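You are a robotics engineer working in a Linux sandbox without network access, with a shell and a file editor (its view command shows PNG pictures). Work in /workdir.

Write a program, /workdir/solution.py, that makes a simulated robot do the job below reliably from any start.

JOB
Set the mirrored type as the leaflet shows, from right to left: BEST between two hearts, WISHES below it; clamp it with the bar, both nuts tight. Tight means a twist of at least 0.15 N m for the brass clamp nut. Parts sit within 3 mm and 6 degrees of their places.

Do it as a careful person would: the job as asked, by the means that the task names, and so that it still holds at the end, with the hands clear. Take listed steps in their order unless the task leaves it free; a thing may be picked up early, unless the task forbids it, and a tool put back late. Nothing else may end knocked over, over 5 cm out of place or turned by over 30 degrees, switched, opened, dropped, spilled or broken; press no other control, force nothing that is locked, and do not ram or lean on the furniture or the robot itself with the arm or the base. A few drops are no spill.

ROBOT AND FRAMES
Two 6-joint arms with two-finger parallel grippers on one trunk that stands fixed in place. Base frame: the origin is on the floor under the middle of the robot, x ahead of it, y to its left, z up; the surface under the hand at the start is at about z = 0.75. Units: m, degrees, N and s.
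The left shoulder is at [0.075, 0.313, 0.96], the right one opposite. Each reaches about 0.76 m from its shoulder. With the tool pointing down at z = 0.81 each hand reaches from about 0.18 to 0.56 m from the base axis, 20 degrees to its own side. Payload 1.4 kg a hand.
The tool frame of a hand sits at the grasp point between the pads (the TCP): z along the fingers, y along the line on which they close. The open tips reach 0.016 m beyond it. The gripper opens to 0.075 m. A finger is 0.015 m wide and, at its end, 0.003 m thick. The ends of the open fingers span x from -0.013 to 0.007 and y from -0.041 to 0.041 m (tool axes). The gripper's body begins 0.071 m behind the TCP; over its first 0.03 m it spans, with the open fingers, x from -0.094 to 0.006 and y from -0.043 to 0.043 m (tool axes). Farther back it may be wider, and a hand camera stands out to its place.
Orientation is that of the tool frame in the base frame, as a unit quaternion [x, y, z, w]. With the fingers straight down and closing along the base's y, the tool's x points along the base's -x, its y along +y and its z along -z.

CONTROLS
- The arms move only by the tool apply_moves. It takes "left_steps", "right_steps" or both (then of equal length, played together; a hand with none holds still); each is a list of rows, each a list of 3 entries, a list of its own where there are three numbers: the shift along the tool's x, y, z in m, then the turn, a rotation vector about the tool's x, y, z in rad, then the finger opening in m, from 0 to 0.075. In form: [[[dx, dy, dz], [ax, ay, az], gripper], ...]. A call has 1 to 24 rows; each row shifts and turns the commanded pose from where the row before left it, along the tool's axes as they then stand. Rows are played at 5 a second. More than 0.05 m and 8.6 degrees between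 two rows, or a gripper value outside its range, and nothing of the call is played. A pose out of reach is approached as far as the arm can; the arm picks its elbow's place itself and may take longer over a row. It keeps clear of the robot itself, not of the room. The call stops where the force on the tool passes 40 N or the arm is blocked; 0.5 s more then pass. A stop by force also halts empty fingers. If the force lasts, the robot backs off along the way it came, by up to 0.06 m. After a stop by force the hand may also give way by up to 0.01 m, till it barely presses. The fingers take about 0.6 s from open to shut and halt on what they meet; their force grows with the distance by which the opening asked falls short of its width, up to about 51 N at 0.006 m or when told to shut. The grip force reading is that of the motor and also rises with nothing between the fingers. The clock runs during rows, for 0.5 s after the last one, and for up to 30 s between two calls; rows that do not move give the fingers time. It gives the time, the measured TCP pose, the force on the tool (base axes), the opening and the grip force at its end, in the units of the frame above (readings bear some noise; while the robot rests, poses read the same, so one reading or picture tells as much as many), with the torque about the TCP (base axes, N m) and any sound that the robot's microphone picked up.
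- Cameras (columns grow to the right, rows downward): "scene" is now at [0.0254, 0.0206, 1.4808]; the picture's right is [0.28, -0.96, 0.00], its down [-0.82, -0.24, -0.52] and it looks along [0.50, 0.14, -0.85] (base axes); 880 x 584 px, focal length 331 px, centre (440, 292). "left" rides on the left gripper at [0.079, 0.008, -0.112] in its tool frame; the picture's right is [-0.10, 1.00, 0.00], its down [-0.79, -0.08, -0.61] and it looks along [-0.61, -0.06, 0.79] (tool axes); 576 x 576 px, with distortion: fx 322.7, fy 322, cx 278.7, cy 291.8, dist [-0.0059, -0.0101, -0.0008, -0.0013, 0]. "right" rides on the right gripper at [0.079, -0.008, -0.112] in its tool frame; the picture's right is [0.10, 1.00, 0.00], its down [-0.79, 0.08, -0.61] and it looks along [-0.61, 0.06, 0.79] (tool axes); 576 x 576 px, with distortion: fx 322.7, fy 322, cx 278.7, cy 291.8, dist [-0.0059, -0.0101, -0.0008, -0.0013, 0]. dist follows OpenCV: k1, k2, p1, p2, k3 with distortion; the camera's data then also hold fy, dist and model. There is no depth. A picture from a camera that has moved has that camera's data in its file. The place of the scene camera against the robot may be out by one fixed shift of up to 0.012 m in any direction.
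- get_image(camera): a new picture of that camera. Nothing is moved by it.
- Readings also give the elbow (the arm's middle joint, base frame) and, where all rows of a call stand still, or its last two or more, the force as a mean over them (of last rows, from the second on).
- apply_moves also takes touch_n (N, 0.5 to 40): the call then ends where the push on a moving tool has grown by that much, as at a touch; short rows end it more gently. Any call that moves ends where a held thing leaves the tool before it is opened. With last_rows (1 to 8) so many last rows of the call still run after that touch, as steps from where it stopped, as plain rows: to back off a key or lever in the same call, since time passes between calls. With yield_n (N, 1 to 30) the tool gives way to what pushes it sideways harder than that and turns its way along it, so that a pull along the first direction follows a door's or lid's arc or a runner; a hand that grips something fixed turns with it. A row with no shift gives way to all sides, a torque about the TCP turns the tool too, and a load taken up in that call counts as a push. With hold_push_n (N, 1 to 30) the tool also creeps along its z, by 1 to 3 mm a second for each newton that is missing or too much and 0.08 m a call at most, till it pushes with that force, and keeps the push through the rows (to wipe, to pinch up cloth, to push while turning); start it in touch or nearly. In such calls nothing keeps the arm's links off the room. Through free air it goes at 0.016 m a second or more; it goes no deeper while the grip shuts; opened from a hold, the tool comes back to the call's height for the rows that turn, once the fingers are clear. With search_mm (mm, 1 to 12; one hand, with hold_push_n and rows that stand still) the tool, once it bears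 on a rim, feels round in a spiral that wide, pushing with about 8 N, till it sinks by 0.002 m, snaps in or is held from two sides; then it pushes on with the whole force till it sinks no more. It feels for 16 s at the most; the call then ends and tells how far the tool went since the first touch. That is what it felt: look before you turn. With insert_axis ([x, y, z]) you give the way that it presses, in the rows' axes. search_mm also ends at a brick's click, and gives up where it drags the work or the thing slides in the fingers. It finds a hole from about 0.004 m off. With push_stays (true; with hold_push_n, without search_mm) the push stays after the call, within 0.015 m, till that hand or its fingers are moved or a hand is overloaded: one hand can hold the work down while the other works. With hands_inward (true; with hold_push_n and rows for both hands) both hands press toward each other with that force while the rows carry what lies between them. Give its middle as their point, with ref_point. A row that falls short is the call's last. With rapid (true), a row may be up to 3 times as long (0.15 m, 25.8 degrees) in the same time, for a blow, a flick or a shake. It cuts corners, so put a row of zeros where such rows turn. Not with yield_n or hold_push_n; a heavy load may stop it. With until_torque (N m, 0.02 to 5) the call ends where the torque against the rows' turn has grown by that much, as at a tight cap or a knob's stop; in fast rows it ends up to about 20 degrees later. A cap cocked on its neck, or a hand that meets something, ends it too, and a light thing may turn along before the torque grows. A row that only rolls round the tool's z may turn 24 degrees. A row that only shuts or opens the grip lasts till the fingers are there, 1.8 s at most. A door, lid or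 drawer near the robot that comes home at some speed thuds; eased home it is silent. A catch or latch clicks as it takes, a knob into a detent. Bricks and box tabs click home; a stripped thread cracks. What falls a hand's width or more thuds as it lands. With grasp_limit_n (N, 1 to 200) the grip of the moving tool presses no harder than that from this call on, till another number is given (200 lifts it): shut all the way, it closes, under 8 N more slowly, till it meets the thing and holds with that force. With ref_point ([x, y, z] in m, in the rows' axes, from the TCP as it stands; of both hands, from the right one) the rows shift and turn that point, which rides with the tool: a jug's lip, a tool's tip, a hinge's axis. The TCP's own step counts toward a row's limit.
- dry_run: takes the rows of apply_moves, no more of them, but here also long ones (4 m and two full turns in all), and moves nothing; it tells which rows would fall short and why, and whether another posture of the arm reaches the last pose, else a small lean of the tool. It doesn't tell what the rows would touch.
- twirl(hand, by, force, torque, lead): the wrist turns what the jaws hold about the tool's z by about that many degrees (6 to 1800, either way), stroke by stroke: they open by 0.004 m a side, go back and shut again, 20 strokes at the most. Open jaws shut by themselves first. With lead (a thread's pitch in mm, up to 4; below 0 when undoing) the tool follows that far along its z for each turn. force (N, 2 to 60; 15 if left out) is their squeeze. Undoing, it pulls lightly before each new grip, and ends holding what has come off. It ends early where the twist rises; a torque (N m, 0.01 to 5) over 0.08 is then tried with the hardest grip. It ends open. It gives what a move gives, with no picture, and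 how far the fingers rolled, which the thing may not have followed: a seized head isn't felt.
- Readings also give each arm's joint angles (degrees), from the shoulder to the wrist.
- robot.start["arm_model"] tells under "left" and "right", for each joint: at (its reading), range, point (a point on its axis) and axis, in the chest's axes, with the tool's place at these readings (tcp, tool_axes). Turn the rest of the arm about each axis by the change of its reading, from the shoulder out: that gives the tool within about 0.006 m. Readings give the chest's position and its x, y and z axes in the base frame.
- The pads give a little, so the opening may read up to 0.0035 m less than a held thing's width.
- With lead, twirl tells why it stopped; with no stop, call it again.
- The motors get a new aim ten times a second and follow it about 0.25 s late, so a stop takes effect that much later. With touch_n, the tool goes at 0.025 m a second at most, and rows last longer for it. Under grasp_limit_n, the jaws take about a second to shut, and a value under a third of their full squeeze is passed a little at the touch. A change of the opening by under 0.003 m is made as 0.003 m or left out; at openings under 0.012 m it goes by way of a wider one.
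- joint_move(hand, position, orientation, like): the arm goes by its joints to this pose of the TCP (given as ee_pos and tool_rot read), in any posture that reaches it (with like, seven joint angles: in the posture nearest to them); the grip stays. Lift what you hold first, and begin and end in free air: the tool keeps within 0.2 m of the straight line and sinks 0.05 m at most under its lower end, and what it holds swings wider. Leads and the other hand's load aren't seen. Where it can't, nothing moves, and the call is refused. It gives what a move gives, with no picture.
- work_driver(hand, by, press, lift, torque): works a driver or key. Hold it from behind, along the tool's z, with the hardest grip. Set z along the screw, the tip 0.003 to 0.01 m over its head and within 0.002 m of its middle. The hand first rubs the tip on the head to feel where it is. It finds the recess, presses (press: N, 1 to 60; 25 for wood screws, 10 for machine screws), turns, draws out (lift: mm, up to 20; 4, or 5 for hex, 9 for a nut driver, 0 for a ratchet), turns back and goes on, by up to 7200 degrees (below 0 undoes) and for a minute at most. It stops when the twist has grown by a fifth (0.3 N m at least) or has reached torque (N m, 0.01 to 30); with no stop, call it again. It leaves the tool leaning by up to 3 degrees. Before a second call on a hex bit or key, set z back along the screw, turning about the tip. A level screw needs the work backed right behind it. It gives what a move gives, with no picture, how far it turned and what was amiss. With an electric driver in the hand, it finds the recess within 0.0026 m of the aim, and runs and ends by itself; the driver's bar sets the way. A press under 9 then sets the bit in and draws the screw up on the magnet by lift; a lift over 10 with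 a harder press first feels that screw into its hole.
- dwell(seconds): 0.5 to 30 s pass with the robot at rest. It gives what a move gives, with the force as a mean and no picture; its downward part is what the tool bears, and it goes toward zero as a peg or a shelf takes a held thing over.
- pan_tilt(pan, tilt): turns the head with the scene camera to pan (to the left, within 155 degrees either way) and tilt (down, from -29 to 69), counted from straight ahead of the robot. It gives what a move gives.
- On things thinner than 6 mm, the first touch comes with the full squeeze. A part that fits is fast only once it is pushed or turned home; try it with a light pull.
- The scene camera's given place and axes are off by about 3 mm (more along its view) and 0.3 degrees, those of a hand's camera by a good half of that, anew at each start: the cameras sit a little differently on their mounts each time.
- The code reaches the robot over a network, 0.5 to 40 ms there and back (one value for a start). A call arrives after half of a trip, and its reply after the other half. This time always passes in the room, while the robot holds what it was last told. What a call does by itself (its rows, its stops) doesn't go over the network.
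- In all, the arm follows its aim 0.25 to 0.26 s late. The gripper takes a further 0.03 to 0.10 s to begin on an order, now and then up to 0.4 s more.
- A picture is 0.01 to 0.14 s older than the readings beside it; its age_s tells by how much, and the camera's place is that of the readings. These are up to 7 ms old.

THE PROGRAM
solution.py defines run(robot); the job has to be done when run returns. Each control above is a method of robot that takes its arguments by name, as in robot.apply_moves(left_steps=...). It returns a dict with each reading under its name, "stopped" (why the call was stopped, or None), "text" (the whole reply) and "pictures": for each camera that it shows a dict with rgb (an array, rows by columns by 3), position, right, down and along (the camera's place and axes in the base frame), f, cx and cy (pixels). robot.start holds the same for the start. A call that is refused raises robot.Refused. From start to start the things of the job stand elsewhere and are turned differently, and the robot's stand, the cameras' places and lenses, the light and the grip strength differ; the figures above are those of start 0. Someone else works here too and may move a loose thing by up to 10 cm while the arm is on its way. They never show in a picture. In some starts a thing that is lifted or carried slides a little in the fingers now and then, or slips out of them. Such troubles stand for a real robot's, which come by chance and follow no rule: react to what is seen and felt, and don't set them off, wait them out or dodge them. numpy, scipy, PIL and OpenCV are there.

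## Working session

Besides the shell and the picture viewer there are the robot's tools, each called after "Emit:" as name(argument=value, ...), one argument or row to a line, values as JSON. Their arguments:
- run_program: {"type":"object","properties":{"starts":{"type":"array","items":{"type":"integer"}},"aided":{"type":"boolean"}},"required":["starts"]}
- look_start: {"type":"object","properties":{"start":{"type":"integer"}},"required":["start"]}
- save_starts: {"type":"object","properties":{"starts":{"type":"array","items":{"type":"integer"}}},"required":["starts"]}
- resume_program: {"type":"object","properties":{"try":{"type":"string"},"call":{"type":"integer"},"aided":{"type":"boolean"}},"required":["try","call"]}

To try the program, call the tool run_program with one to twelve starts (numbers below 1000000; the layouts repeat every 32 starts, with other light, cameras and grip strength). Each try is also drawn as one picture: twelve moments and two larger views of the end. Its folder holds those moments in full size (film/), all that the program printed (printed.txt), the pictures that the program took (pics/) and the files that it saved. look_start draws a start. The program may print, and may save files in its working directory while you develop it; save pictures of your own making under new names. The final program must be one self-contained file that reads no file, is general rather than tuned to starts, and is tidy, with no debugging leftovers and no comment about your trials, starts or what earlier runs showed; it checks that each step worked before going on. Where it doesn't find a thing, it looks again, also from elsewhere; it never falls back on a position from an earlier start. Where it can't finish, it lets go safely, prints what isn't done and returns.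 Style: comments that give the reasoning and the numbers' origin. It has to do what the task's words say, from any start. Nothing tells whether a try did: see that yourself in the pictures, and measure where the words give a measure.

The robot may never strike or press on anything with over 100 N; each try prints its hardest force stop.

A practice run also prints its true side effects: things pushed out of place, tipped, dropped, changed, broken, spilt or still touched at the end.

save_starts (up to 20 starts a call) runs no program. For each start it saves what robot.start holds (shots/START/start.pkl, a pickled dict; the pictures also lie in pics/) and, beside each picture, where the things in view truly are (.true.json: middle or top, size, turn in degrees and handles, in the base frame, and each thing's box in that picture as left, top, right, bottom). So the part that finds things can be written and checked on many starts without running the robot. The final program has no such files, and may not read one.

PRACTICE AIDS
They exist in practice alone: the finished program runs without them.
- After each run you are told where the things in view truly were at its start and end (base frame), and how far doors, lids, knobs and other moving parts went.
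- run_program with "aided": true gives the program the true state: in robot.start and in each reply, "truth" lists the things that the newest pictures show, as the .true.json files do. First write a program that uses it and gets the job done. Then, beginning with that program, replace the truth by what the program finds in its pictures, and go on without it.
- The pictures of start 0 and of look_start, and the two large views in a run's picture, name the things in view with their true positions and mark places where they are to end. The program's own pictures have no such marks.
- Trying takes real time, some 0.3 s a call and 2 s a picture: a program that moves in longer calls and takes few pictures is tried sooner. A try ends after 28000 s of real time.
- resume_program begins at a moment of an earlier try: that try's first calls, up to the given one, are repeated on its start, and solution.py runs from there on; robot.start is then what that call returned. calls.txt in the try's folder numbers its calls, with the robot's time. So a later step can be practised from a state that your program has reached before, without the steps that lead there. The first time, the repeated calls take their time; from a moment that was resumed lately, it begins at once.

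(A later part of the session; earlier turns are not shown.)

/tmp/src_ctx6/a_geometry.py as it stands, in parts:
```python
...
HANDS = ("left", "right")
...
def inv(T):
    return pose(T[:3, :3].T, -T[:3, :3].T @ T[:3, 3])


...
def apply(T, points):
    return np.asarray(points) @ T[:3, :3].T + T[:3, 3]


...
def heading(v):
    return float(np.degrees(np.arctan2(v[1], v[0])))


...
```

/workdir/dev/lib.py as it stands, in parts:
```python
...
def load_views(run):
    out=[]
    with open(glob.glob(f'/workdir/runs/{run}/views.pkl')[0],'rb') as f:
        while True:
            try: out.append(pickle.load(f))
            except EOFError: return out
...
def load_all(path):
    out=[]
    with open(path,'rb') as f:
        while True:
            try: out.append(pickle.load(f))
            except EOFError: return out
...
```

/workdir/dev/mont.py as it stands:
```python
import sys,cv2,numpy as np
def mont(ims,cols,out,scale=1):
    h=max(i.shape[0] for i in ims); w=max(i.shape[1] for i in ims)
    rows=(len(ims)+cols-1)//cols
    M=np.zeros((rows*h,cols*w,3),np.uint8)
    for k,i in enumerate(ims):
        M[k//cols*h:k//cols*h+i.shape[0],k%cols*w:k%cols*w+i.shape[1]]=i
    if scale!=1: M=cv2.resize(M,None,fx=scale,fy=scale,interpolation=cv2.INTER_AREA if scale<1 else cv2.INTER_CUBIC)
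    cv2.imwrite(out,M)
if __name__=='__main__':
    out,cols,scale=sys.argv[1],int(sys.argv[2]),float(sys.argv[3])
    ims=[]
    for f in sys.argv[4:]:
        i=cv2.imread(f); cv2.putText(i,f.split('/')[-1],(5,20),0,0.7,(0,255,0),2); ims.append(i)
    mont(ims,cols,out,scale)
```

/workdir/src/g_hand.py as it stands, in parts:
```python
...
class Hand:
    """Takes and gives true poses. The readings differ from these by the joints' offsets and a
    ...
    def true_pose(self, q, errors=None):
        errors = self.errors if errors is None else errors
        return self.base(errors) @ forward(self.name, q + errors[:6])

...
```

```bash
cd /workdir/dev; python3 - <<'E'
from lib import *
E=[]
for f in glob.glob('cache/*.pkl'):
    C,st=pickle.load(open(f,'rb'))
    for n in HANDS: E.append(st[n][0])
E=np.array(E);print(len(E));print('cam mean',E[:,12:15].mean(0)*1000,'sd',E[:,12:15].std(0)*1000,np.degrees(E[:,15:].mean(0)),np.degrees(E[:,15:].std(0)))
print('joint',np.degrees(E[:,:6].mean(0)),np.degrees(E[:,:6].std(0)));print('base',E[:,6:9].mean(0)*1000,E[:,6:9].std(0)*1000)
import re
for d in sorted(glob.glob('/workdir/runs/028_*')):
    L=open(d+'/dev.txt').read().split('\n');out={'left':[],'right':[]};chz={'left':[],'right':[]}
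    for l in L:
        if l.startswith('## ') and 'turn' not in l: hand='left' if ' left ' in l else 'right';blk='block' in l
        m=re.match(r'   took (\S+) \[(.*?)\]',l)
        if m and blk: out[hand].append([float(x) for x in m[2].split()])
        m=re.match(r'   chase \[(.*?)\]',l)
        if m and 'hand' in dir(): chz[hand].append([float(x) for x in m[1].split()])
    R=load_views(os.path.basename(d));er={r['hand']:r['errors'] for r in R}
    print(os.path.basename(d),*[(n[0],np.mean(out[n],0).round(1).tolist(),'cam',(er[n][12:15]*1000).round(1).tolist()) for n in HANDS if out[n]])
E
python3 show.py 028_start10 | cut -c1-700
```

```text
38
cam mean [ 0.14  0.15 -0.44] sd [0.83 0.84 1.4 ] [-0.04 -0.02 -0.03] [0.12 0.09 0.08]
joint [-0.01  0.25  0.5   0.03  0.05  0.6 ] [0.26 0.3  0.26 2.28 1.23 2.62]
base [ 2.18 -1.45  2.55] [10.24  5.82  2.1 ]
028_start10 ('l', [0.0, -0.9, 0.1], 'cam', [-0.4, -0.4, 0.4]) ('r', [0.4, 0.3, 1.1], 'cam', [-0.2, -0.7, -0.7])
028_start11 ('l', [-0.7, 0.4, 0.5], 'cam', [-0.1, 1.3, 2.5]) ('r', [-0.4, -1.0, 0.1], 'cam', [1.3, -0.7, 0.4])
028_start12 ('l', [-0.6, 0.6, 0.3], 'cam', [1.0, 0.9, 0.7]) ('r', [-0.3, 0.4, -0.5], 'cam', [-0.2, -0.7, -1.5])
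028_start13 ('l', [-0.1, 0.6, 0.1], 'cam', [0.9, 0.3, -0.2]) ('r', [-0.9, -0.5, 1.5], 'cam', [-0.2, -2.1, -1.9])
028_start14 ('l', [-0.6, 1.1, 0.1], 'cam', [-0.1, -0.8, -3.2]) ('r', [-0.6, -0.1, 0.3], 'cam', [-0.1, 1.3, 0.4])
028_start18
028_start2 ('l', [-0.7, 0.9, -0.5], 'cam', [0.7, 0.5, -1.3]) ('r', [-0.9, -0.6, -0.3], 'cam', [-0.0, 0.0, 1.1])
028_start22
028_start24 ('l', [-1.0, -0.4, -0.2], 'cam', [-0.7, 0.8, -0.2]) ('r', [0.4, -1.8, -0.4], 'cam', [0.8, 1.1, 2.2])
028_start4 ('r', [-0.2, -0.1, 0.7], 'cam', [0.0, -0.3, -2.8])
028_start5 ('l', [-0.7, 1.1, 0.3], 'cam', [1.7, 0.4, -2.2]) ('r', [-0.2, -0.9, 0.8], 'cam', [0.3, 0.1, 0.2])
028_start8 ('l', [-0.8, 0.3, -0.9], 'cam', [0.5, -0.5, -1.2]) ('r', [-1.1, -0.8, 1.0], 'cam', [-0.6, 1.2, 0.8])
0 survey l | 3 survey r | 17 survey l | 29 take l | 30 survey l | 35 take l | 36 survey r | 41 take l | 43 put l | 45 take r | 47 set0 r | 49 proof r | 50 take r | 52 put r | 54 take l | 56 set1 l | 63 survey r | 66 survey l | 69 take l | 71 set1 l | 78 survey r | 81 survey l | 84 take l | 86 put l | 88 take r | 90 set1 r | 92 proof r | 93 take l | 95 put l | 97 take l | 99 set2 l | 101 proof l | 102 take r | 104 put r | 106 take l | 107 survey l | 110 survey r | 113 take r | 115 put r | 117 take l | 119 set3 l | 121 proof l | 122 take l | 124 put l | 126 take l | 127 survey l | 132 take l | 134 set4 l | 136 proof l | 137 take r | 139 put r | 141 take l | 143 set5 l | 145 proof l | 146 take 
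```

```bash
cd /workdir/dev; python3 show.py 028_start10 55,56,58,70,71,73,90,91 zoom; cp /tmp/a.png /tmp/b.png; python3 show.py 028_start24 107,108,110,112 zoom; python3 - <<'E'
import cv2,numpy as np
cv2.imwrite('/tmp/a.png',np.vstack([cv2.imread('/tmp/b.png'),cv2.imread('/tmp/a.png')]))
E
sed -n 160,186p ../runs/028_start24/dev.txt | grep -v "chase \[\|above" | cut -c1-170;  sed -n 283,306p ../runs/028_start10/dev.txt | grep -v "chase \[\|above" | cut -c1-170
```

```text
   misses 0:nan 1:nan 2:nan 3:nan 4:0.7 5:0.5 6:nan 7:0.5 8:0.5
   SET 8 [('s', [0, 1, 0], 0, -90.0)]
CHECKPOINT fill8 t=503.5
## H block left cost 2.45 at [ -66. -278.    1.] up [-0. -0.  1.] z [ 0.5   0.   -0.87] w 22.0 home t=503
   reached [ 0.2  -0.72  0.26]
   took 0.71 [-0.41 -0.32 -2.47] 0.3 0.0211
   hover 0.72 [ 1.86  0.06 -0.63]
   land   [ 5.  -5.7  4.9] rot [-12.5  -9.    0.8] ('err', [0.6, 2.8, 0.7], ([3, 1, 15], 15, -89.0))
   hover 0.69 [ 1.19 -0.84 -0.83]
   land   [ 5.  -6.6  4.7] rot [-12.1  -9.2   0.8] ('err', [1.6, 2.8, 0.9], ([4, 0, 15], 15, -90.0))
   hover 0.70 [-0.63 -0.37 -0.94]
   land   [ 7.2 -3.7  3.8] rot [-12.3  -8.8   1. ] ('err', [1.3, 2.8, 1.9], ([6, 3, 15], 14, -89.0))
   hover 0.69 [ 0.77 -2.09 -0.98]
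   land   [ 7.1 -2.5  3.6] rot [-12.2  -9.3   0.9] ('err', [1.5, 2.6, 1.0], ([6, 4, 14], 15, -90.0))
   hover 0.70 [ 1.19 -0.72 -0.2 ]
   land   [ 3.6 -5.3  4.7] rot [-12.6  -9.1   0.7] ('err', [1.0, 1.4, 1.8], ([2, 0, 16], 15, -90.0))
   FAIL: the H block didn't go into its pocket
## H block left cost 1.35 at [-183.  150.   -3.] up [ 0. -0.  1.] z [ 0.5  -0.   -0.87] w 22.0 home t=1036
   reached [ 0.84  0.02 -0.5 ]
   took 0.84 [ 1.43 -0.8   1.63] 0.1 0.021
   hover 0.76 [ 0.98 -1.87 -1.9 ]
   land   [ 6.6 -4.2  5.5] rot [-12.3  -9.4   1.1] ('err', [-1.0, 3.2, -1.0], ([3, 3, 14], 16, -90.0))
   hover 0.77 [ 0.39 -0.7  -1.84]
   land   [ 5.2 -5.5  5.6] rot [-12.   -8.6   0.9] ('err', [-1.8, 1.7, 0.1], ([1, 0, 15], 15, -90.0))
   hover 0.81 [ 0.22 -0.57 -1.38]
   land   [ 7.3 -3.8  5.5] rot [-12.5  -9.4   0.8] ('err', [-1.6, 2.9, 0.0], ([3, 3, 15], 16, -90.0))
   hover 0.80 [-0.31 -0.94 -1.69]
   land   [ 5.4 -1.9  4.7] rot [-12.3  -9.2   0.9] ('err', [-0.7, 2.0, -0.2], ([2, 4, 14], 16, -90.0))
   hover 0.80 [ 0.32 -0.35 -1.12]
   land   [ 3.8 -4.5  5.9] rot [-12.7  -8.8   1.1] ('err', [-1.3, 2.5, -0.3], ([0, 2, 15], 16, -90.0))
   FAIL: the H block didn't go into its pocket
```

View /tmp/a.png

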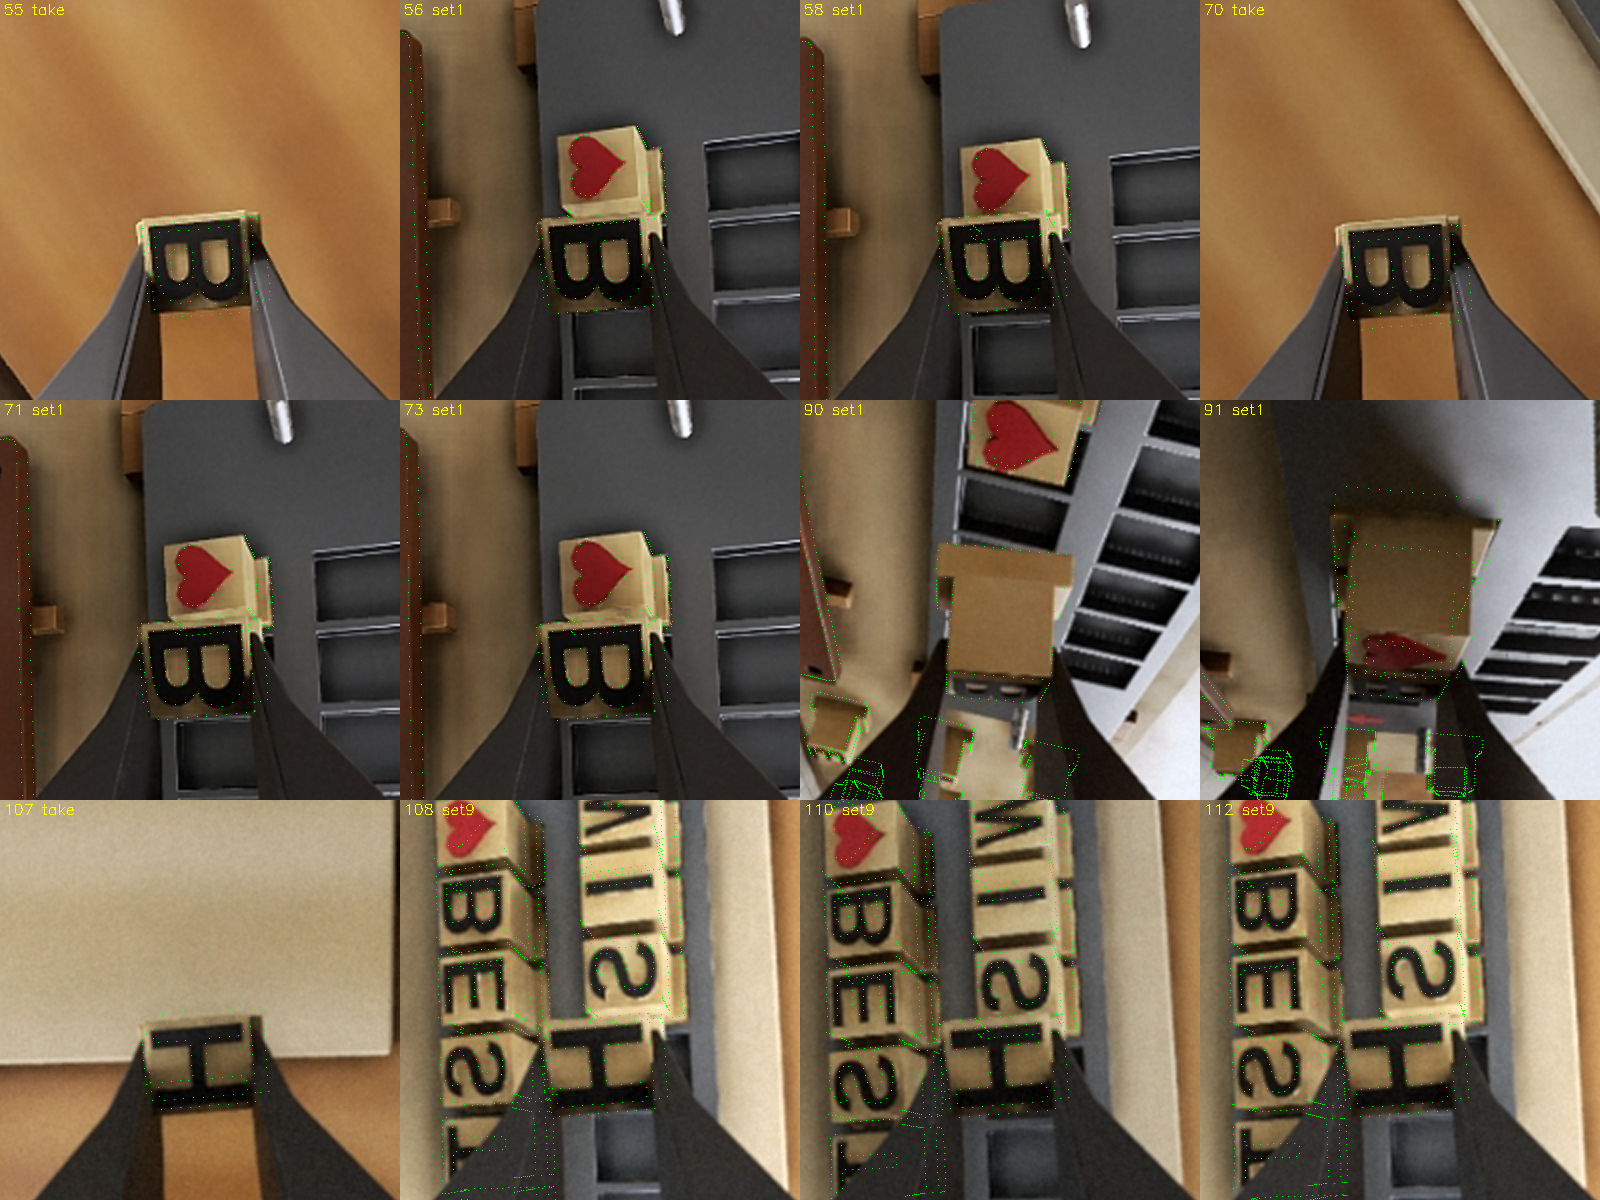

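```bash
cd /workdir && sed -n 226,350p runs/028_start5/dev.txt | grep -v "held \|misses" | cut -c1-140 | head -90; echo ...; sed -n 474,520p runs/028_start5/dev.txt | grep -v "held \|misses" | cut -c1-140
```

```text
   chase [-1.55 -0.84 -0.41] 0.79 749 1
   chase [ 0.22  0.98 -0.35] 0.94 895 1
   chase [ 0.7   0.46 -0.91] 0.92 895 1
   chase [-1.96  1.33 -0.54] 0.89 719 1
CHECKPOINT type t=719.6
## bar left cost 1.65 at [96. 92.  0.] up [-0. -0.  1.] z [ 0.34  0.   -0.94] w 19.2 home t=719
   reached [-0.78 -0.73 -0.82]
   took 0.88 [ 2.73  1.75 -0.04] 0.1 0.0189
   chase [-1.83 -0.17  0.01] 0.83 529 1
   hover [ 0.49 -1.13 25.4 ] [ 1.3   1.03 55.87] [-8.11 -0.19  0.23] 0.0186 [([2, 5, 40], 8, -90.0)]
   land [ 0.31 -0.87 25.01] [ 0.5   1.7  58.27] [-8.86 -0.16  0.06] 0.0186 [([1, 5, 42], 9, -90.0)]
   chase [-2.19 -1.17 -0.39] 0.81 531 1
   hover [-0.74  0.12 26.95] [-1.16  2.32 57.7 ] [-8.19 -0.   -0.11] 0.0186 [([0, 5, 40], 8, -90.0)]
   land [-0.66 -0.03 26.27] [-0.34  2.65 60.2 ] [-9.04  0.66  0.03] 0.0186 [([0, 5, 42], 9, -90.0)]
   chase [-1.43  0.22 -0.08] 0.80 543 1
   hover [-0.8  -1.89 23.56] [-0.7   0.14 53.1 ] [-7.86  0.16  0.02] 0.0186 [([-1, 3, 36], 8, -90.0)]
   land [-1.98 -2.01 13.63] [-1.96 -0.02 42.89] [-7.79  0.4  -0.02] 0.0186 [([-2, 2, 26], 8, -90.0)]
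   level [-1.91 -3.22  8.1 ] [-2.75 -3.03 17.14] [-2.4   0.72 -0.24] 0.0186 [([-1, 2, 23], 9, -90.0)]
   press [-2.   -3.03  7.81] [-1.4  -2.92 14.68] [-1.82  0.89  0.15] 0.0186 [([0, 2, 23], 9, -90.0)]
   chase [-1.12  2.54  2.23] 0.75 599 1
   hover [-3.33 -1.33 16.49] [-5.33  0.48 44.33] [-7.4   0.54 -0.57] 0.0186 [([-3, 5, 32], 11, -91.0)]
   land [-3.5  -0.21 16.72] [-5.48  1.86 46.46] [-7.91  0.52 -0.56] 0.0186 [([-4, 6, 33], 11, -91.0)]
   level [-1.63 -0.22 22.35] [ 0.15  0.52 40.21] [-4.75  0.93  0.43] 0.0186 [([-1, 6, 34], 8, -89.0)]
   press [-1.75  0.12 22.55] [-0.18  0.57 36.41] [-3.68  1.34  0.37] 0.0186 [([-1, 5, 33], 7, -89.0)]
   chase [-3.84  1.63  0.27] 0.79 498 3
   hover [ 3.55  1.22 28.5 ] [ 4.97  3.7  61.08] [-8.68  0.24  0.36] 0.0186 [([3, 11, 46], 11, -90.0)]
   land [ 3.57  1.37 28.01] [ 5.09  4.05 61.9 ] [-9.03 -0.08  0.41] 0.0186 [([4, 11, 47], 12, -90.0)]
   chase [-3.59  1.8   0.6 ] 0.80 494 1
   hover [-1.29  0.56 26.99] [-0.6   2.77 57.75] [-8.19  0.16  0.17] 0.0186 [([-2, 8, 45], 11, -90.0)]
   land [-1.75 -0.76 25.98] [-2.52  1.63 57.99] [-8.52 -0.08 -0.2 ] 0.0186 [([-3, 8, 46], 12, -90.0)]
   FAIL: the bar didn't go over its stud
   chase [-2.71  3.45 -0.76] 0.86 882 1
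   chase [-1.63  3.49  0.69] 0.83 853 1
   chase [-1.49  2.74 -0.73] 0.93 850 1
   chase [-0.97  3.94  0.15] 0.92 895 1
   chase [-1.    3.97 -0.69] 0.91 896 1
   chase [-2.48  3.98 -0.63] 0.87 710 1
   found []
## bar left cost 2.70 at [-180.   58.  -17.] up [-0. -0.  1.] z [ 0.  0. -1.] w 19.2 home t=829
   reached [0.28 0.45 0.42]
   took 0.80 [ 0.83  1.18 -0.44] 0.0 0.0186
   chase [-1.7   3.63 -0.46] 0.76 600 1
   hover [ 0.06  0.3  23.77] [-0.38  2.45 54.16] [-8.09  0.27 -0.13] 0.0186 [([0, 7, 31], 2, -90.0)]
   land [ 0.3  -0.21 22.06] [ 0.45  2.35 55.16] [-8.82  0.18  0.02] 0.0186 [([1, 7, 32], 4, -90.0)]
   chase [-2.85  1.87 -0.  ] 0.69 567 9
   hover [ 0.41 -0.99 23.8 ] [ 0.6   0.98 52.94] [-7.75 -0.2   0.06] 0.0186 [([0, 4, 32], 3, -90.0)]
   land [-0.03 -0.37 21.54] [ 0.58  1.95 53.12] [-8.41  0.11  0.15] 0.0186 [([0, 4, 31], 3, -90.0)]
   chase [-2.76  2.51  0.35] 0.74 629 9
   hover [ 0.5  -0.83 25.59] [ 1.45  1.3  55.78] [-8.03 -0.15  0.26] 0.0186 [([0, 3, 34], 3, -90.0)]
   land [ 0.16 -2.15 21.2 ] [ 0.2  -0.02 51.41] [-8.04 -0.15  0.02] 0.0186 [([0, 3, 31], 3, -90.0)]
   chase [-1.52  3.7   0.52] 0.75 540 9
   hover [ 0.22  1.26 24.19] [-0.77  3.28 53.6 ] [-7.83 -0.08 -0.26] 0.0186 [([0, 6, 33], 3, -90.0)]
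   land [-0.82  0.45 20.32] [-1.48  2.76 51.87] [-8.4  -0.01 -0.18] 0.0186 [([-1, 6, 31], 4, -90.0)]
   chase [-2.43  2.28  0.28] 0.73 576 9
   hover [ 2.9   0.04 24.94] [ 3.03  2.24 55.71] [-8.19 -0.07  0.04] 0.0186 [([3, 5, 35], 3, -90.0)]
   land [ 3.08 -0.21 20.74] [ 3.11  2.03 51.8 ] [-8.27 -0.31  0.03] 0.0186 [([4, 5, 32], 4, -90.0)]
   chase [-1.93  3.23  0.16] 0.76 555 1
   hover [-3.42  1.06 22.44] [-2.74  2.99 51.18] [-7.65  0.41  0.15] 0.0186 [([-3, 5, 31], 3, -90.0)]
   land [-0.1  -0.56 21.07] [-1.21  1.66 51.93] [-8.21 -0.33 -0.27] 0.0186 [([0, 5, 32], 4, -90.0)]
   FAIL: the bar didn't go over its stud
   chase [-2.    3.81 -0.61] 0.86 871 1
   chase [-2.31  2.65 -0.29] 0.82 853 1
   chase [-1.47  2.72 -0.66] 0.93 851 1
   chase [-0.69  3.23 -0.65] 0.93 894 1
   chase [-0.16  3.23 -0.98] 0.91 898 1
   chase [-2.72  4.21 -1.  ] 0.85 709 1
   found []
## bar left cost 2.36 at [-151.    5.  -16.] up [-0. -0.  1.] z [ 0.17  0.   -0.98] w 19.2 home t=929
   reached [-0.61 -0.13 -0.52]
   took 0.85 [ 0.82  1.78 -2.57] 0.1 0.0186
   chase [-1.7   3.8   0.27] 0.79 475 1
   hover [-0.33  1.13 23.85] [-0.32  3.17 53.41] [-7.87  0.    0.  ] 0.0186 [([-1, 8, 38], 7, -90.0)]
   land [-0.97 -0.51 23.39] [-1.26  1.88 55.4 ] [-8.52  0.15 -0.09] 0.0186 [([0, 9, 39], 8, -90.0)]
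   chase [-2.26  2.87  0.7 ] 0.80 467 1
   hover [-0.48  0.67 23.78] [-0.04  2.79 53.95] [-8.03  0.15  0.11] 0.0186 [([0, 9, 38], 7, -90.0)]
   land [-0.48  0.78 23.08] [-0.34  2.89 53.21] [-8.02  0.14  0.03] 0.0186 [([0, 9, 38], 7, -90.0)]
   chase [-2.71  2.12  0.35] 0.80 483 1
   hover [ 1.07 -2.59 24.77] [ 0.63 -0.59 54.08] [-7.8  -0.36 -0.09] 0.0186 [([1, 6, 38], 7, -90.0)]
   land [ 0.92 -2.28 24.09] [ 0.78 -0.29 53.35] [-7.79 -0.19 -0.02] 0.0186 [([1, 6, 38], 7, -90.0)]
   chase [-1.98  3.87  0.19] 0.80 479 1
   hover [-0.03  1.49 24.35] [-0.17  3.69 55.14] [-8.19  0.   -0.04] 0.0186 [([-1, 9, 38], 7, -90.0)]
   land [-0.79 -0.06 23.53] [-0.92  2.29 55.3 ] [-8.46  0.09 -0.04] 0.0186 [([0, 9, 39], 8, -90.0)]
   chase [-2.91  1.99  0.21] 0.76 456 1
   hover [ 3.19  1.44 24.  ] [ 3.46  3.35 52.66] [-7.62 -0.46  0.1 ] 0.0186 [([3, 9, 37], 7, -90.0)]
   land [ 2.53  0.78 23.69] [ 2.8   2.82 53.25] [-7.87 -0.22  0.09] 0.0186 [([3, 9, 38], 7, -90.0)]
   chase [-2.01  2.51  0.41] 0.79 445 1
   hover [-1.37 -0.28 24.46] [-0.76  1.82 54.47] [-7.99 -0.15  0.17] 0.0186 [([-1, 6, 38], 7, -90.0)]
   land [-2.96 -1.85 13.7 ] [-4.16  0.38 44.64] [-8.23  0.37 -0.34] 0.0186 [([-3, 5, 28], 7, -91.0)]
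   level [-2.5  -2.93  7.34] [-4.68 -2.68 17.42] [-2.67  0.48 -0.59] 0.0186 [([-2, 5, 27], 11, -90.0)]
   press [-2.59 -2.58  7.15] [-4.21 -2.49 12.97] [-1.54  0.68 -0.44] 0.0186 [([-2, 5, 27], 11, -90.0)]
...
   chase [-5.06  2.8  -0.83] 0.86 861 1
   chase [-4.27  3.09 -0.92] 0.83 860 1
   chase [-2.93  3.54  0.11] 0.94 848 1
   chase [-3.05  3.42 -0.66] 0.93 895 1
   chase [-2.67  3.38 -0.65] 0.91 896 1
   chase [-6.13  3.66 -1.85] 0.86 696 3
   found []
## bar left cost 2.38 at [-151.   -1.  -16.] up [-0. -0.  1.] z [ 0.17  0.   -0.98] w 19.2 home t=1356
   reached [0.37 0.27 1.04]
   took 0.84 [ 1.    1.33 -1.73] 0.2 0.0186
   chase [-3.92  3.62 -0.28] 0.76 447 1
   hover [-3.07  0.79 23.11] [-3.11  2.83 52.69] [-7.87  0.41 -0.04] 0.0186 [([-5, 8, 38], 6, -90.0)]
   land [ 1.36  0.2  21.19] [ 1.92  2.36 51.66] [-8.11  0.18  0.14] 0.0186 [([0, 7, 38], 7, -89.0)]
   chase [-5.2   2.03 -0.45] 0.76 478 1
   hover [-0.34  0.16 24.26] [-0.11  2.36 55.01] [-8.18 -0.12  0.07] 0.0186 [([-3, 6, 41], 7, -90.0)]
   land [-1.97  1.66 10.6 ] [-1.41  3.61 39.53] [-7.7   0.54  0.11] 0.0186 [([-5, 5, 27], 6, -90.0)]
   level [-2.19  0.9   1.39] [-2.5   0.93  5.17] [-1.    0.65 -0.09] 0.0186 [([-5, 4, 6], 1, -90.0)]
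   press [-2.1   0.43  0.78] [-2.38  0.44  1.82] [-0.27  0.59 -0.08] 0.0186 [([-4, 4, 6], 1, -90.0)]
   bar check 0.82 [  -4.66  112.59    1.75   -3.3  -103.41    1.61] [([-4, 4, 6], 0, -89.0)]
CHECKPOINT bar t=1410.8
## nut right cost 2.42 at [  99. -345.  -15.] up [ 0. -0.  1.] z [-0.  0. -1.] w 24.0 home t=1410
   reached [ 0.03 -0.88  1.95]
   took 0.77 [-1.38 -0.84 -1.55] 0.1 0.0227
   first stroke 165 150 0.6145016799121583
   chase [-3.83  5.37 -1.47] 0.92 160 1
   hover [-0.69 -0.02 31.12] [-0. -0.  1.] 165.1 0.0227 [0.05, 0.01, 0.03] [([-2, -105, 29], 0, -18.0), ([47, -259, -7], 0, 53.0)] None
   land [ 0.72  0.59 27.12] [-0. -0.  1.] 165.0 0.0227 [-0.01, 0.05, 0.0] [([-1, -104, 26], 0, -18.0), ([47, -259, -7], 0, 53.0)] None
   forth [-2.24 -3.05 21.95] [0.01 0.01 1.  ] 15.3 0.0227 [0.0, -0.06, 0.04] [([-3, -104, 20], 0, -168.0), ([47, -259, -7], 0, 53.0)] None
   pull [-3.77 -3.19 22.75] [0.02 0.01 1.  ] 15.2 0.0227 [0.05, -0.04, 0.07] [([-3, -104, 20], 0, -168.0), ([47, -259, -7], 0, 53.0)] None
## turn -1 right 150 [ 0.    0.17 -0.98] [ 0.   -2.43 13.79] t=1438
   chase [-5.2   3.17  0.4 ] 0.74 307 9
   stroke 0 20.18 149.1 [-1.27  1.95 20.32] dq6 0.69 M 0.06 59.7 0.0221  None
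   stroke 1 19.76 148.8 [-1.68  2.89 19.52] dq6 0.65 M 0.04 59.7 0.0221  None
   stroke 2 19.34 149.1 [-1.46  2.36 19.91] dq6 0.49 M 0.04 59.7 0.0221  None
   stroke 3 18.92 149.2 [-1.39  1.36 20.79] dq6 0.54 M 0.02 59.6 0.0221  None
   stroke 4 18.51 148.9 [-1.28  2.27 19.84] dq6 0.65 M 0.07 60.1 0.0221  None
   chase [-5.43  2.97  0.92] 0.76 225 1
   stroke 5 18.09 149.6 [-1.05  1.74 18.82] dq6 0.03 M 0.1 59.9 0.0221  None
```

```bash
cd /workdir && sed -n 262,300p runs/028_start11/dev.txt | grep -v "held \|misses" | cut -c1-190; echo; sed -n 276,316p runs/028_start2/dev.txt | grep -v "held \|misses\|pull" | cut -c1-170
```

```text
   chase [-1.52  2.22  0.25] 0.83 288 5
   hover [-0.4   0.64 30.18] [-0. -0.  1.] -164.8 0.0228 [-0.01, 0.01, 0.01] [([-186, -165, -16], 0, -123.0), ([-1, -110, 31], 0, -103.0)] None
   land [ 0.28  0.66 24.72] [-0. -0.  1.] -164.9 0.0228 [0.0, -0.01, -0.01] [([-186, -165, -16], 0, -123.0), ([-1, -110, 26], 0, -103.0)] None
   forth [ 2.04 -0.98 25.38] [-0.01  0.    1.  ] 45.2 0.0228 [-0.07, 0.05, -0.03] [([-186, -165, -16], 0, -123.0), ([-1, -105, 26], 1, 107.0)] None
   pull [ 0.03 -1.21 32.24] [0.   0.01 1.  ] 45.2 0.0228 [-0.01, 0.0, 0.02] [([-186, -165, -16], 0, -123.0), ([-2, -106, 32], 1, 107.0)] None
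   chase [-1.18  0.98 -0.67] 0.77 363 1
   hover [ 0.63  0.33 28.63] [-0. -0.  1.] -165.1 0.0228 [0.0, -0.04, 0.0] [([-186, -165, -16], 0, -123.0), ([-1, -110, 29], 0, -103.0)] None
   land [-0.47  1.04 25.72] [-0. -0.  1.] -164.9 0.0228 [-0.08, 0.03, -0.02] [([-186, -165, -16], 0, -123.0), ([-2, -110, 26], 0, -103.0)] None
   forth [ 0.51 -1.33 20.57] [-0. -0.  1.] 45.3 0.0228 [0.03, -0.1, 0.11] [([-186, -165, -16], 0, -123.0), ([-1, -107, 21], 0, 108.0)] None
   pull [ 1.4  -1.44 23.95] [-0. -0.  1.] 45.2 0.0228 [0.0, -0.05, 0.02] [([-186, -165, -16], 0, -123.0), ([-1, -107, 22], 0, 108.0)] None
## turn -1 right 150 [ 0.    0.17 -0.98] [ 0.   -2.43 13.79] t=888
   chase [-0.86 -1.45  0.78] 0.77 357 1
   stroke 0 20.18 148.8 [-1.22  3.58 19.66] dq6 0.50 M 0.07 57.9 0.0223  None
   stroke 1 19.76 148.9 [-3.07  5.46 18.07] dq6 0.14 M 0.04 58.3 0.0223  None
   stroke 2 19.34 149.1 [-2.01  4.88 20.71] dq6 0.24 M 0.07 58.3 0.0223  None
   stroke 3 18.92 148.9 [-2.77  5.43 21.27] dq6 0.27 M 0.08 57.6 0.0221  None
   stroke 4 18.51 148.8 [-2.32  5.08 19.53] dq6 0.48 M 0.06 58.2 0.0223  None
   chase [-1.24 -0.46  1.29] 0.73 261 9
   stroke 5 18.09 149.2 [-1.22  3.71 17.88] dq6 0.39 M 0.07 58.1 0.0223  None
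   stroke 6 17.67 148.9 [-1.76  3.9  19.62] dq6 0.47 M 0.05 58.2 0.0223  None
   stroke 7 17.26 149.3 [-1.07  3.51 20.5 ] dq6 0.37 M 0.03 57.5 0.0221  None
   STOP stopped in row 11 (right hand): the force on the tool passed its limit at 40 N (the readings are from after the stop); the commanded pose is now the measured one [-0.05, -0.01, -0.01
   FAIL: the right hand was stopped: stopped in row 11 (right hand): the force on the tool passed its limit at 40 N (the readings are from after the stop); the commanded pose is now the meas
   chase [-1.07  1.19  0.81] 0.98 521 1
   chase [ 0.24 -1.05  0.14] 0.85 472 1
   chase [-0.08  0.    0.97] 0.93 498 1
   chase [-1.24  0.97  2.28] 0.76 851 1
   chase [0.5  0.64 0.71] 0.85 684 1
   chase [0.64 0.87 0.58] 0.90 594 1
   found []
## turn -1 right 150 [ 0.    0.17 -0.98] [ 0.   -2.43 13.79] t=1023

## nut right cost 3.15 at [ -37. -228.   -9.] up [0.   0.13 0.99] z [-0.3   0.   -0.95] w 24.0 home t=850
   reached [ 0.25 -0.    0.12]
   took 0.72 [-1.18 -0.49 -0.49] 0.2 0.0226
   first stroke 15 150 0.30632980716007013
   chase [-0.92 -0.14 -0.18] 0.82 311 1
   hover [-0.67 -0.78 27.69] [0.01 0.   1.  ] 15.1 0.0224 [0.03, -0.06, 0.04] [([1, -112, 31], 9, 36.0), ([-77, -162, -9], 90, 90.0)] None
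   land [-0.34 -0.   24.09] [-0. -0.  1.] 14.9 0.0224 [-0.03, 0.01, 0.03] [([1, -112, 27], 8, 35.0), ([-77, -162, -9], 90, 90.0)] None
   forth [ 2.18  1.78 23.75] [-0.01 -0.    1.  ] -134.6 0.0224 [-0.01, -0.03, 0.07] [([1, -102, 27], 7, -114.0), ([-77, -162, -9], 90, 90.0)] None
   chase [-1.37 -0.17 -0.66] 0.82 319 1
   hover [-0.5  -0.53 28.47] [0. 0. 1.] 14.8 0.0224 [-0.02, -0.01, -0.07] [([1, -113, 31], 8, 35.0), ([-77, -162, -9], 90, 90.0)] None
   land [-0.46  0.7  23.71] [0. 0. 1.] 15.2 0.0224 [0.03, -0.03, 0.0] [([2, -113, 27], 7, 35.0), ([-77, -162, -9], 90, 90.0)] None
   forth [-3.41  2.24 23.65] [ 0.01 -0.    1.  ] -134.0 0.0224 [0.07, 0.03, 0.01] [([-6, -101, 27], 7, -114.0), ([-77, -162, -9], 90, 90.0)] None
   chase [-1.12 -0.36  0.22] 0.85 320 1
   hover [ 2.2   0.35 29.12] [ 0. -0.  1.] 15.2 0.0224 [-0.01, 0.01, -0.02] [([5, -112, 33], 7, 35.0), ([-77, -162, -9], 90, 90.0)] None
   land [ 0.81  0.08 22.62] [0. 0. 1.] 14.9 0.0224 [-0.02, -0.02, 0.03] [([4, -113, 27], 7, 35.0), ([-77, -162, -9], 90, 90.0)] None
   forth [ 1.32  0.32 22.6 ] [-0.  0.  1.] -134.8 0.0223 [0.01, -0.05, 0.01] [([0, -103, 26], 6, -115.0), ([-77, -162, -9], 90, 90.0)] None
   chase [ 0.05 -1.43 -0.14] 0.78 354 1
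   hover [-1.69  2.16 31.11] [-0. -0.  1.] 15.4 0.0223 [-0.03, 0.03, 0.01] [([1, -112, 34], 6, 35.0), ([-77, -162, -9], 90, 90.0)] None
   land [-3.07  0.41 23.37] [0. 0. 1.] 15.2 0.0223 [0.04, 0.0, 0.01] [([-1, -113, 27], 6, 34.0), ([-77, -162, -9], 90, 90.0)] None
   forth [-4.95  3.78 23.07] [ 0.01 -0.    1.  ] -134.2 0.0223 [0.0, 0.0, 0.07] [([-6, -101, 27], 7, -115.0), ([-77, -162, -9], 90, 90.0)] None
   chase [-1.52  0.15 -0.13] 0.85 308 1
   hover [-1.27  1.2  29.17] [0.01 0.   1.  ] 15.0 0.0221 [0.0, 0.05, 0.05] [([1, -112, 33], 8, 30.0), ([-77, -162, -9], 90, 90.0)] None
   land [ 0.05  2.39 23.77] [-0. -0.  1.] 14.9 0.0221 [0.0, 0.03, 0.09] [([2, -111, 27], 7, 30.0), ([-77, -162, -9], 90, 90.0)] None
   forth [ 2.93  2.67 23.36] [-0.01  0.    1.  ] -134.7 0.0221 [0.0, 0.03, 0.01] [([2, -103, 26], 6, -119.0), ([-77, -162, -9], 90, 90.0)] None
   chase [-0.67 -0.68  0.11] 0.85 308 1
   hover [-0.42 -2.04 28.46] [-0. -0.  1.] 15.0 0.0221 [-0.04, 0.03, -0.02] [([1, -114, 32], 7, 31.0), ([-77, -162, -9], 90, 90.0)] None
   land [-1.28 -2.16 22.85] [0.01 0.   1.  ] 14.9 0.0221 [0.03, -0.06, 0.01] [([1, -114, 27], 7, 30.0), ([-77, -162, -9], 90, 90.0)] None
   forth [-6.14 -0.13 22.9 ] [ 0.02 -0.    1.  ] -134.4 0.0221 [0.04, 0.02, 0.06] [([-8, -104, 27], 8, -119.0), ([-77, -162, -9], 90, 90.0)] None
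   FAIL: the nut didn't go onto its stud
```

```bash
cd /workdir/dev; python3 - <<'E'
from lib import *
M=load_all('/workdir/runs/028_start11/moves.pkl');R=load_views('028_start11');r=[r for r in R if r['tag']=='turn'][1]
h=Hand.__new__(Hand);h.name='right';h.errors=r['errors']
for m in M:
    if r['clock']<m['clock']<r['clock']+48:
        T=h.true_pose(m['q']);Tc=h.true_pose(m['cmd']);print('%.1f'%m['clock'],m['tag'],(apply(inv(r['seen']),T[:3,3])-[0,-.108,0])*1000,(apply(inv(r['seen']),Tc[:3,3])-[0,-.108,0])*1000,'%.0f'%heading(T[:3,0]),m['gap'],m['F'],m['M'],m['stopped'],np.degrees(m['q']).round())
E
grep -n -A3 -B3 " 9[89][0-9]\.[0-9] s" ../runs/028_start11/calls.txt | head -30; python3 show.py 028_start5 | grep -o "[0-9]* bar l" | tr '\n' ' '
```

```text
949.5 turn [-1.3  -1.49 35.6 ] [-1.84 -0.18 36.24] -90 0.0384 [-0.4, 0.2, -0.4] [-0.02, 0.01, 0.01] None [24. 52. 68. 54.  8. 64.]
955.1 turn [-2.83  6.8  32.38] [-2.18  4.02 33.27] 121 0.0223 [4.1, 1.8, 0.1] [-0.13, 0.2, 0.07] None [ 22.  52.  68.  56. -11. -82.]
960.2 turn [ 1.2  -2.08 36.88] [-1.01 -0.52 36.84] -90 0.0384 [4.7, 2.7, -0.3] [-0.01, 0.01, -0.04] None [24. 51. 68. 53.  8. 64.]
965.7 turn [-3.33  7.01 34.13] [-3.29  4.53 32.59] 121 0.0223 [0.9, 1.3, 0.6] [-0.11, 0.04, 0.05] None [ 22.  52.  68.  56. -11. -82.]
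970.9 turn [-0.78 -1.2  35.54] [-2.1  -0.   36.16] -90 0.0382 [3.6, 1.0, 0.1] [-0.01, 0.0, -0.05] None [25. 51. 68. 54.  8. 64.]
976.4 turn [-2.64  6.56 35.01] [-3.01  4.41 32.63] 121 0.0221 [4.8, 1.2, 1.0] [-0.11, 0.21, 0.03] None [ 22.  52.  68.  56. -10. -82.]
981.5 turn [-1.2  -2.58 35.61] [-1.77 -0.09 36.22] -90 0.0382 [1.3, 1.5, 0.6] [-0.03, -0.01, -0.02] None [24. 51. 68. 54.  8. 64.]
986.0 turn [-0.75  0.59 38.89] [-0.54  0.29 37.84] -126 0.032 [-2.4, -1.0, -0.9] [0.01, -0.02, 0.0] None [24. 51. 68. 49.  3. 28.]
987.1 turn [-2.2  -0.27 78.47] [-1.24  0.54 82.84] -126 0.032 [-4.8, -2.7, -1.2] [0.01, -0.07, -0.03] None [24. 49. 63. 57.  3. 28.]
988.6 survey [-44.97  41.38 123.19] [-45.69  43.37 124.69] -150 0.032 [5.3, 2.8, 0.7] [-0.03, 0.04, 0.06] None [30. 24. 97. 27. -0. -1.]
991.6 survey [-6.4  48.06 97.03] [-5.28 47.   94.26] 115 0.032 [-3.6, -1.0, -1.5] [0.02, -0.02, 0.02] None [ 28.  32.  91.  34. -15. -89.]
993.2 survey [-1.18 10.92 83.88] [-0.12 10.6  87.51] 95 0.032 [0.0, 0.2, -0.2] [-0.08, -0.05, 0.01] None [  16.   29.  104.   22.    8. -106.]
704-704 965.7 s apply_moves
705-705 970.9 s apply_moves
706-706 976.4 s apply_moves
707:707 981.5 s apply_moves
708:708 984.3 s apply_moves
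709:709 985.0 s joint_move
710:710 986.0 s apply_moves
711:711 987.1 s apply_moves
712:712 988.6 s apply_moves
713:713 988.6 s get_image
714:714 991.6 s apply_moves
715:715 991.6 s get_image
716:716 993.2 s apply_moves
717:717 993.2 s get_image
718:718 996.8 s apply_moves
719:719 997.5 s joint_move
720-720 1000.6 s apply_moves
721-721 1000.6 s get_image
722-722 1004.2 s apply_moves
162 bar l 184 bar l 206 bar l 228 bar l 250 bar l 272 bar l 294 bar l 
```

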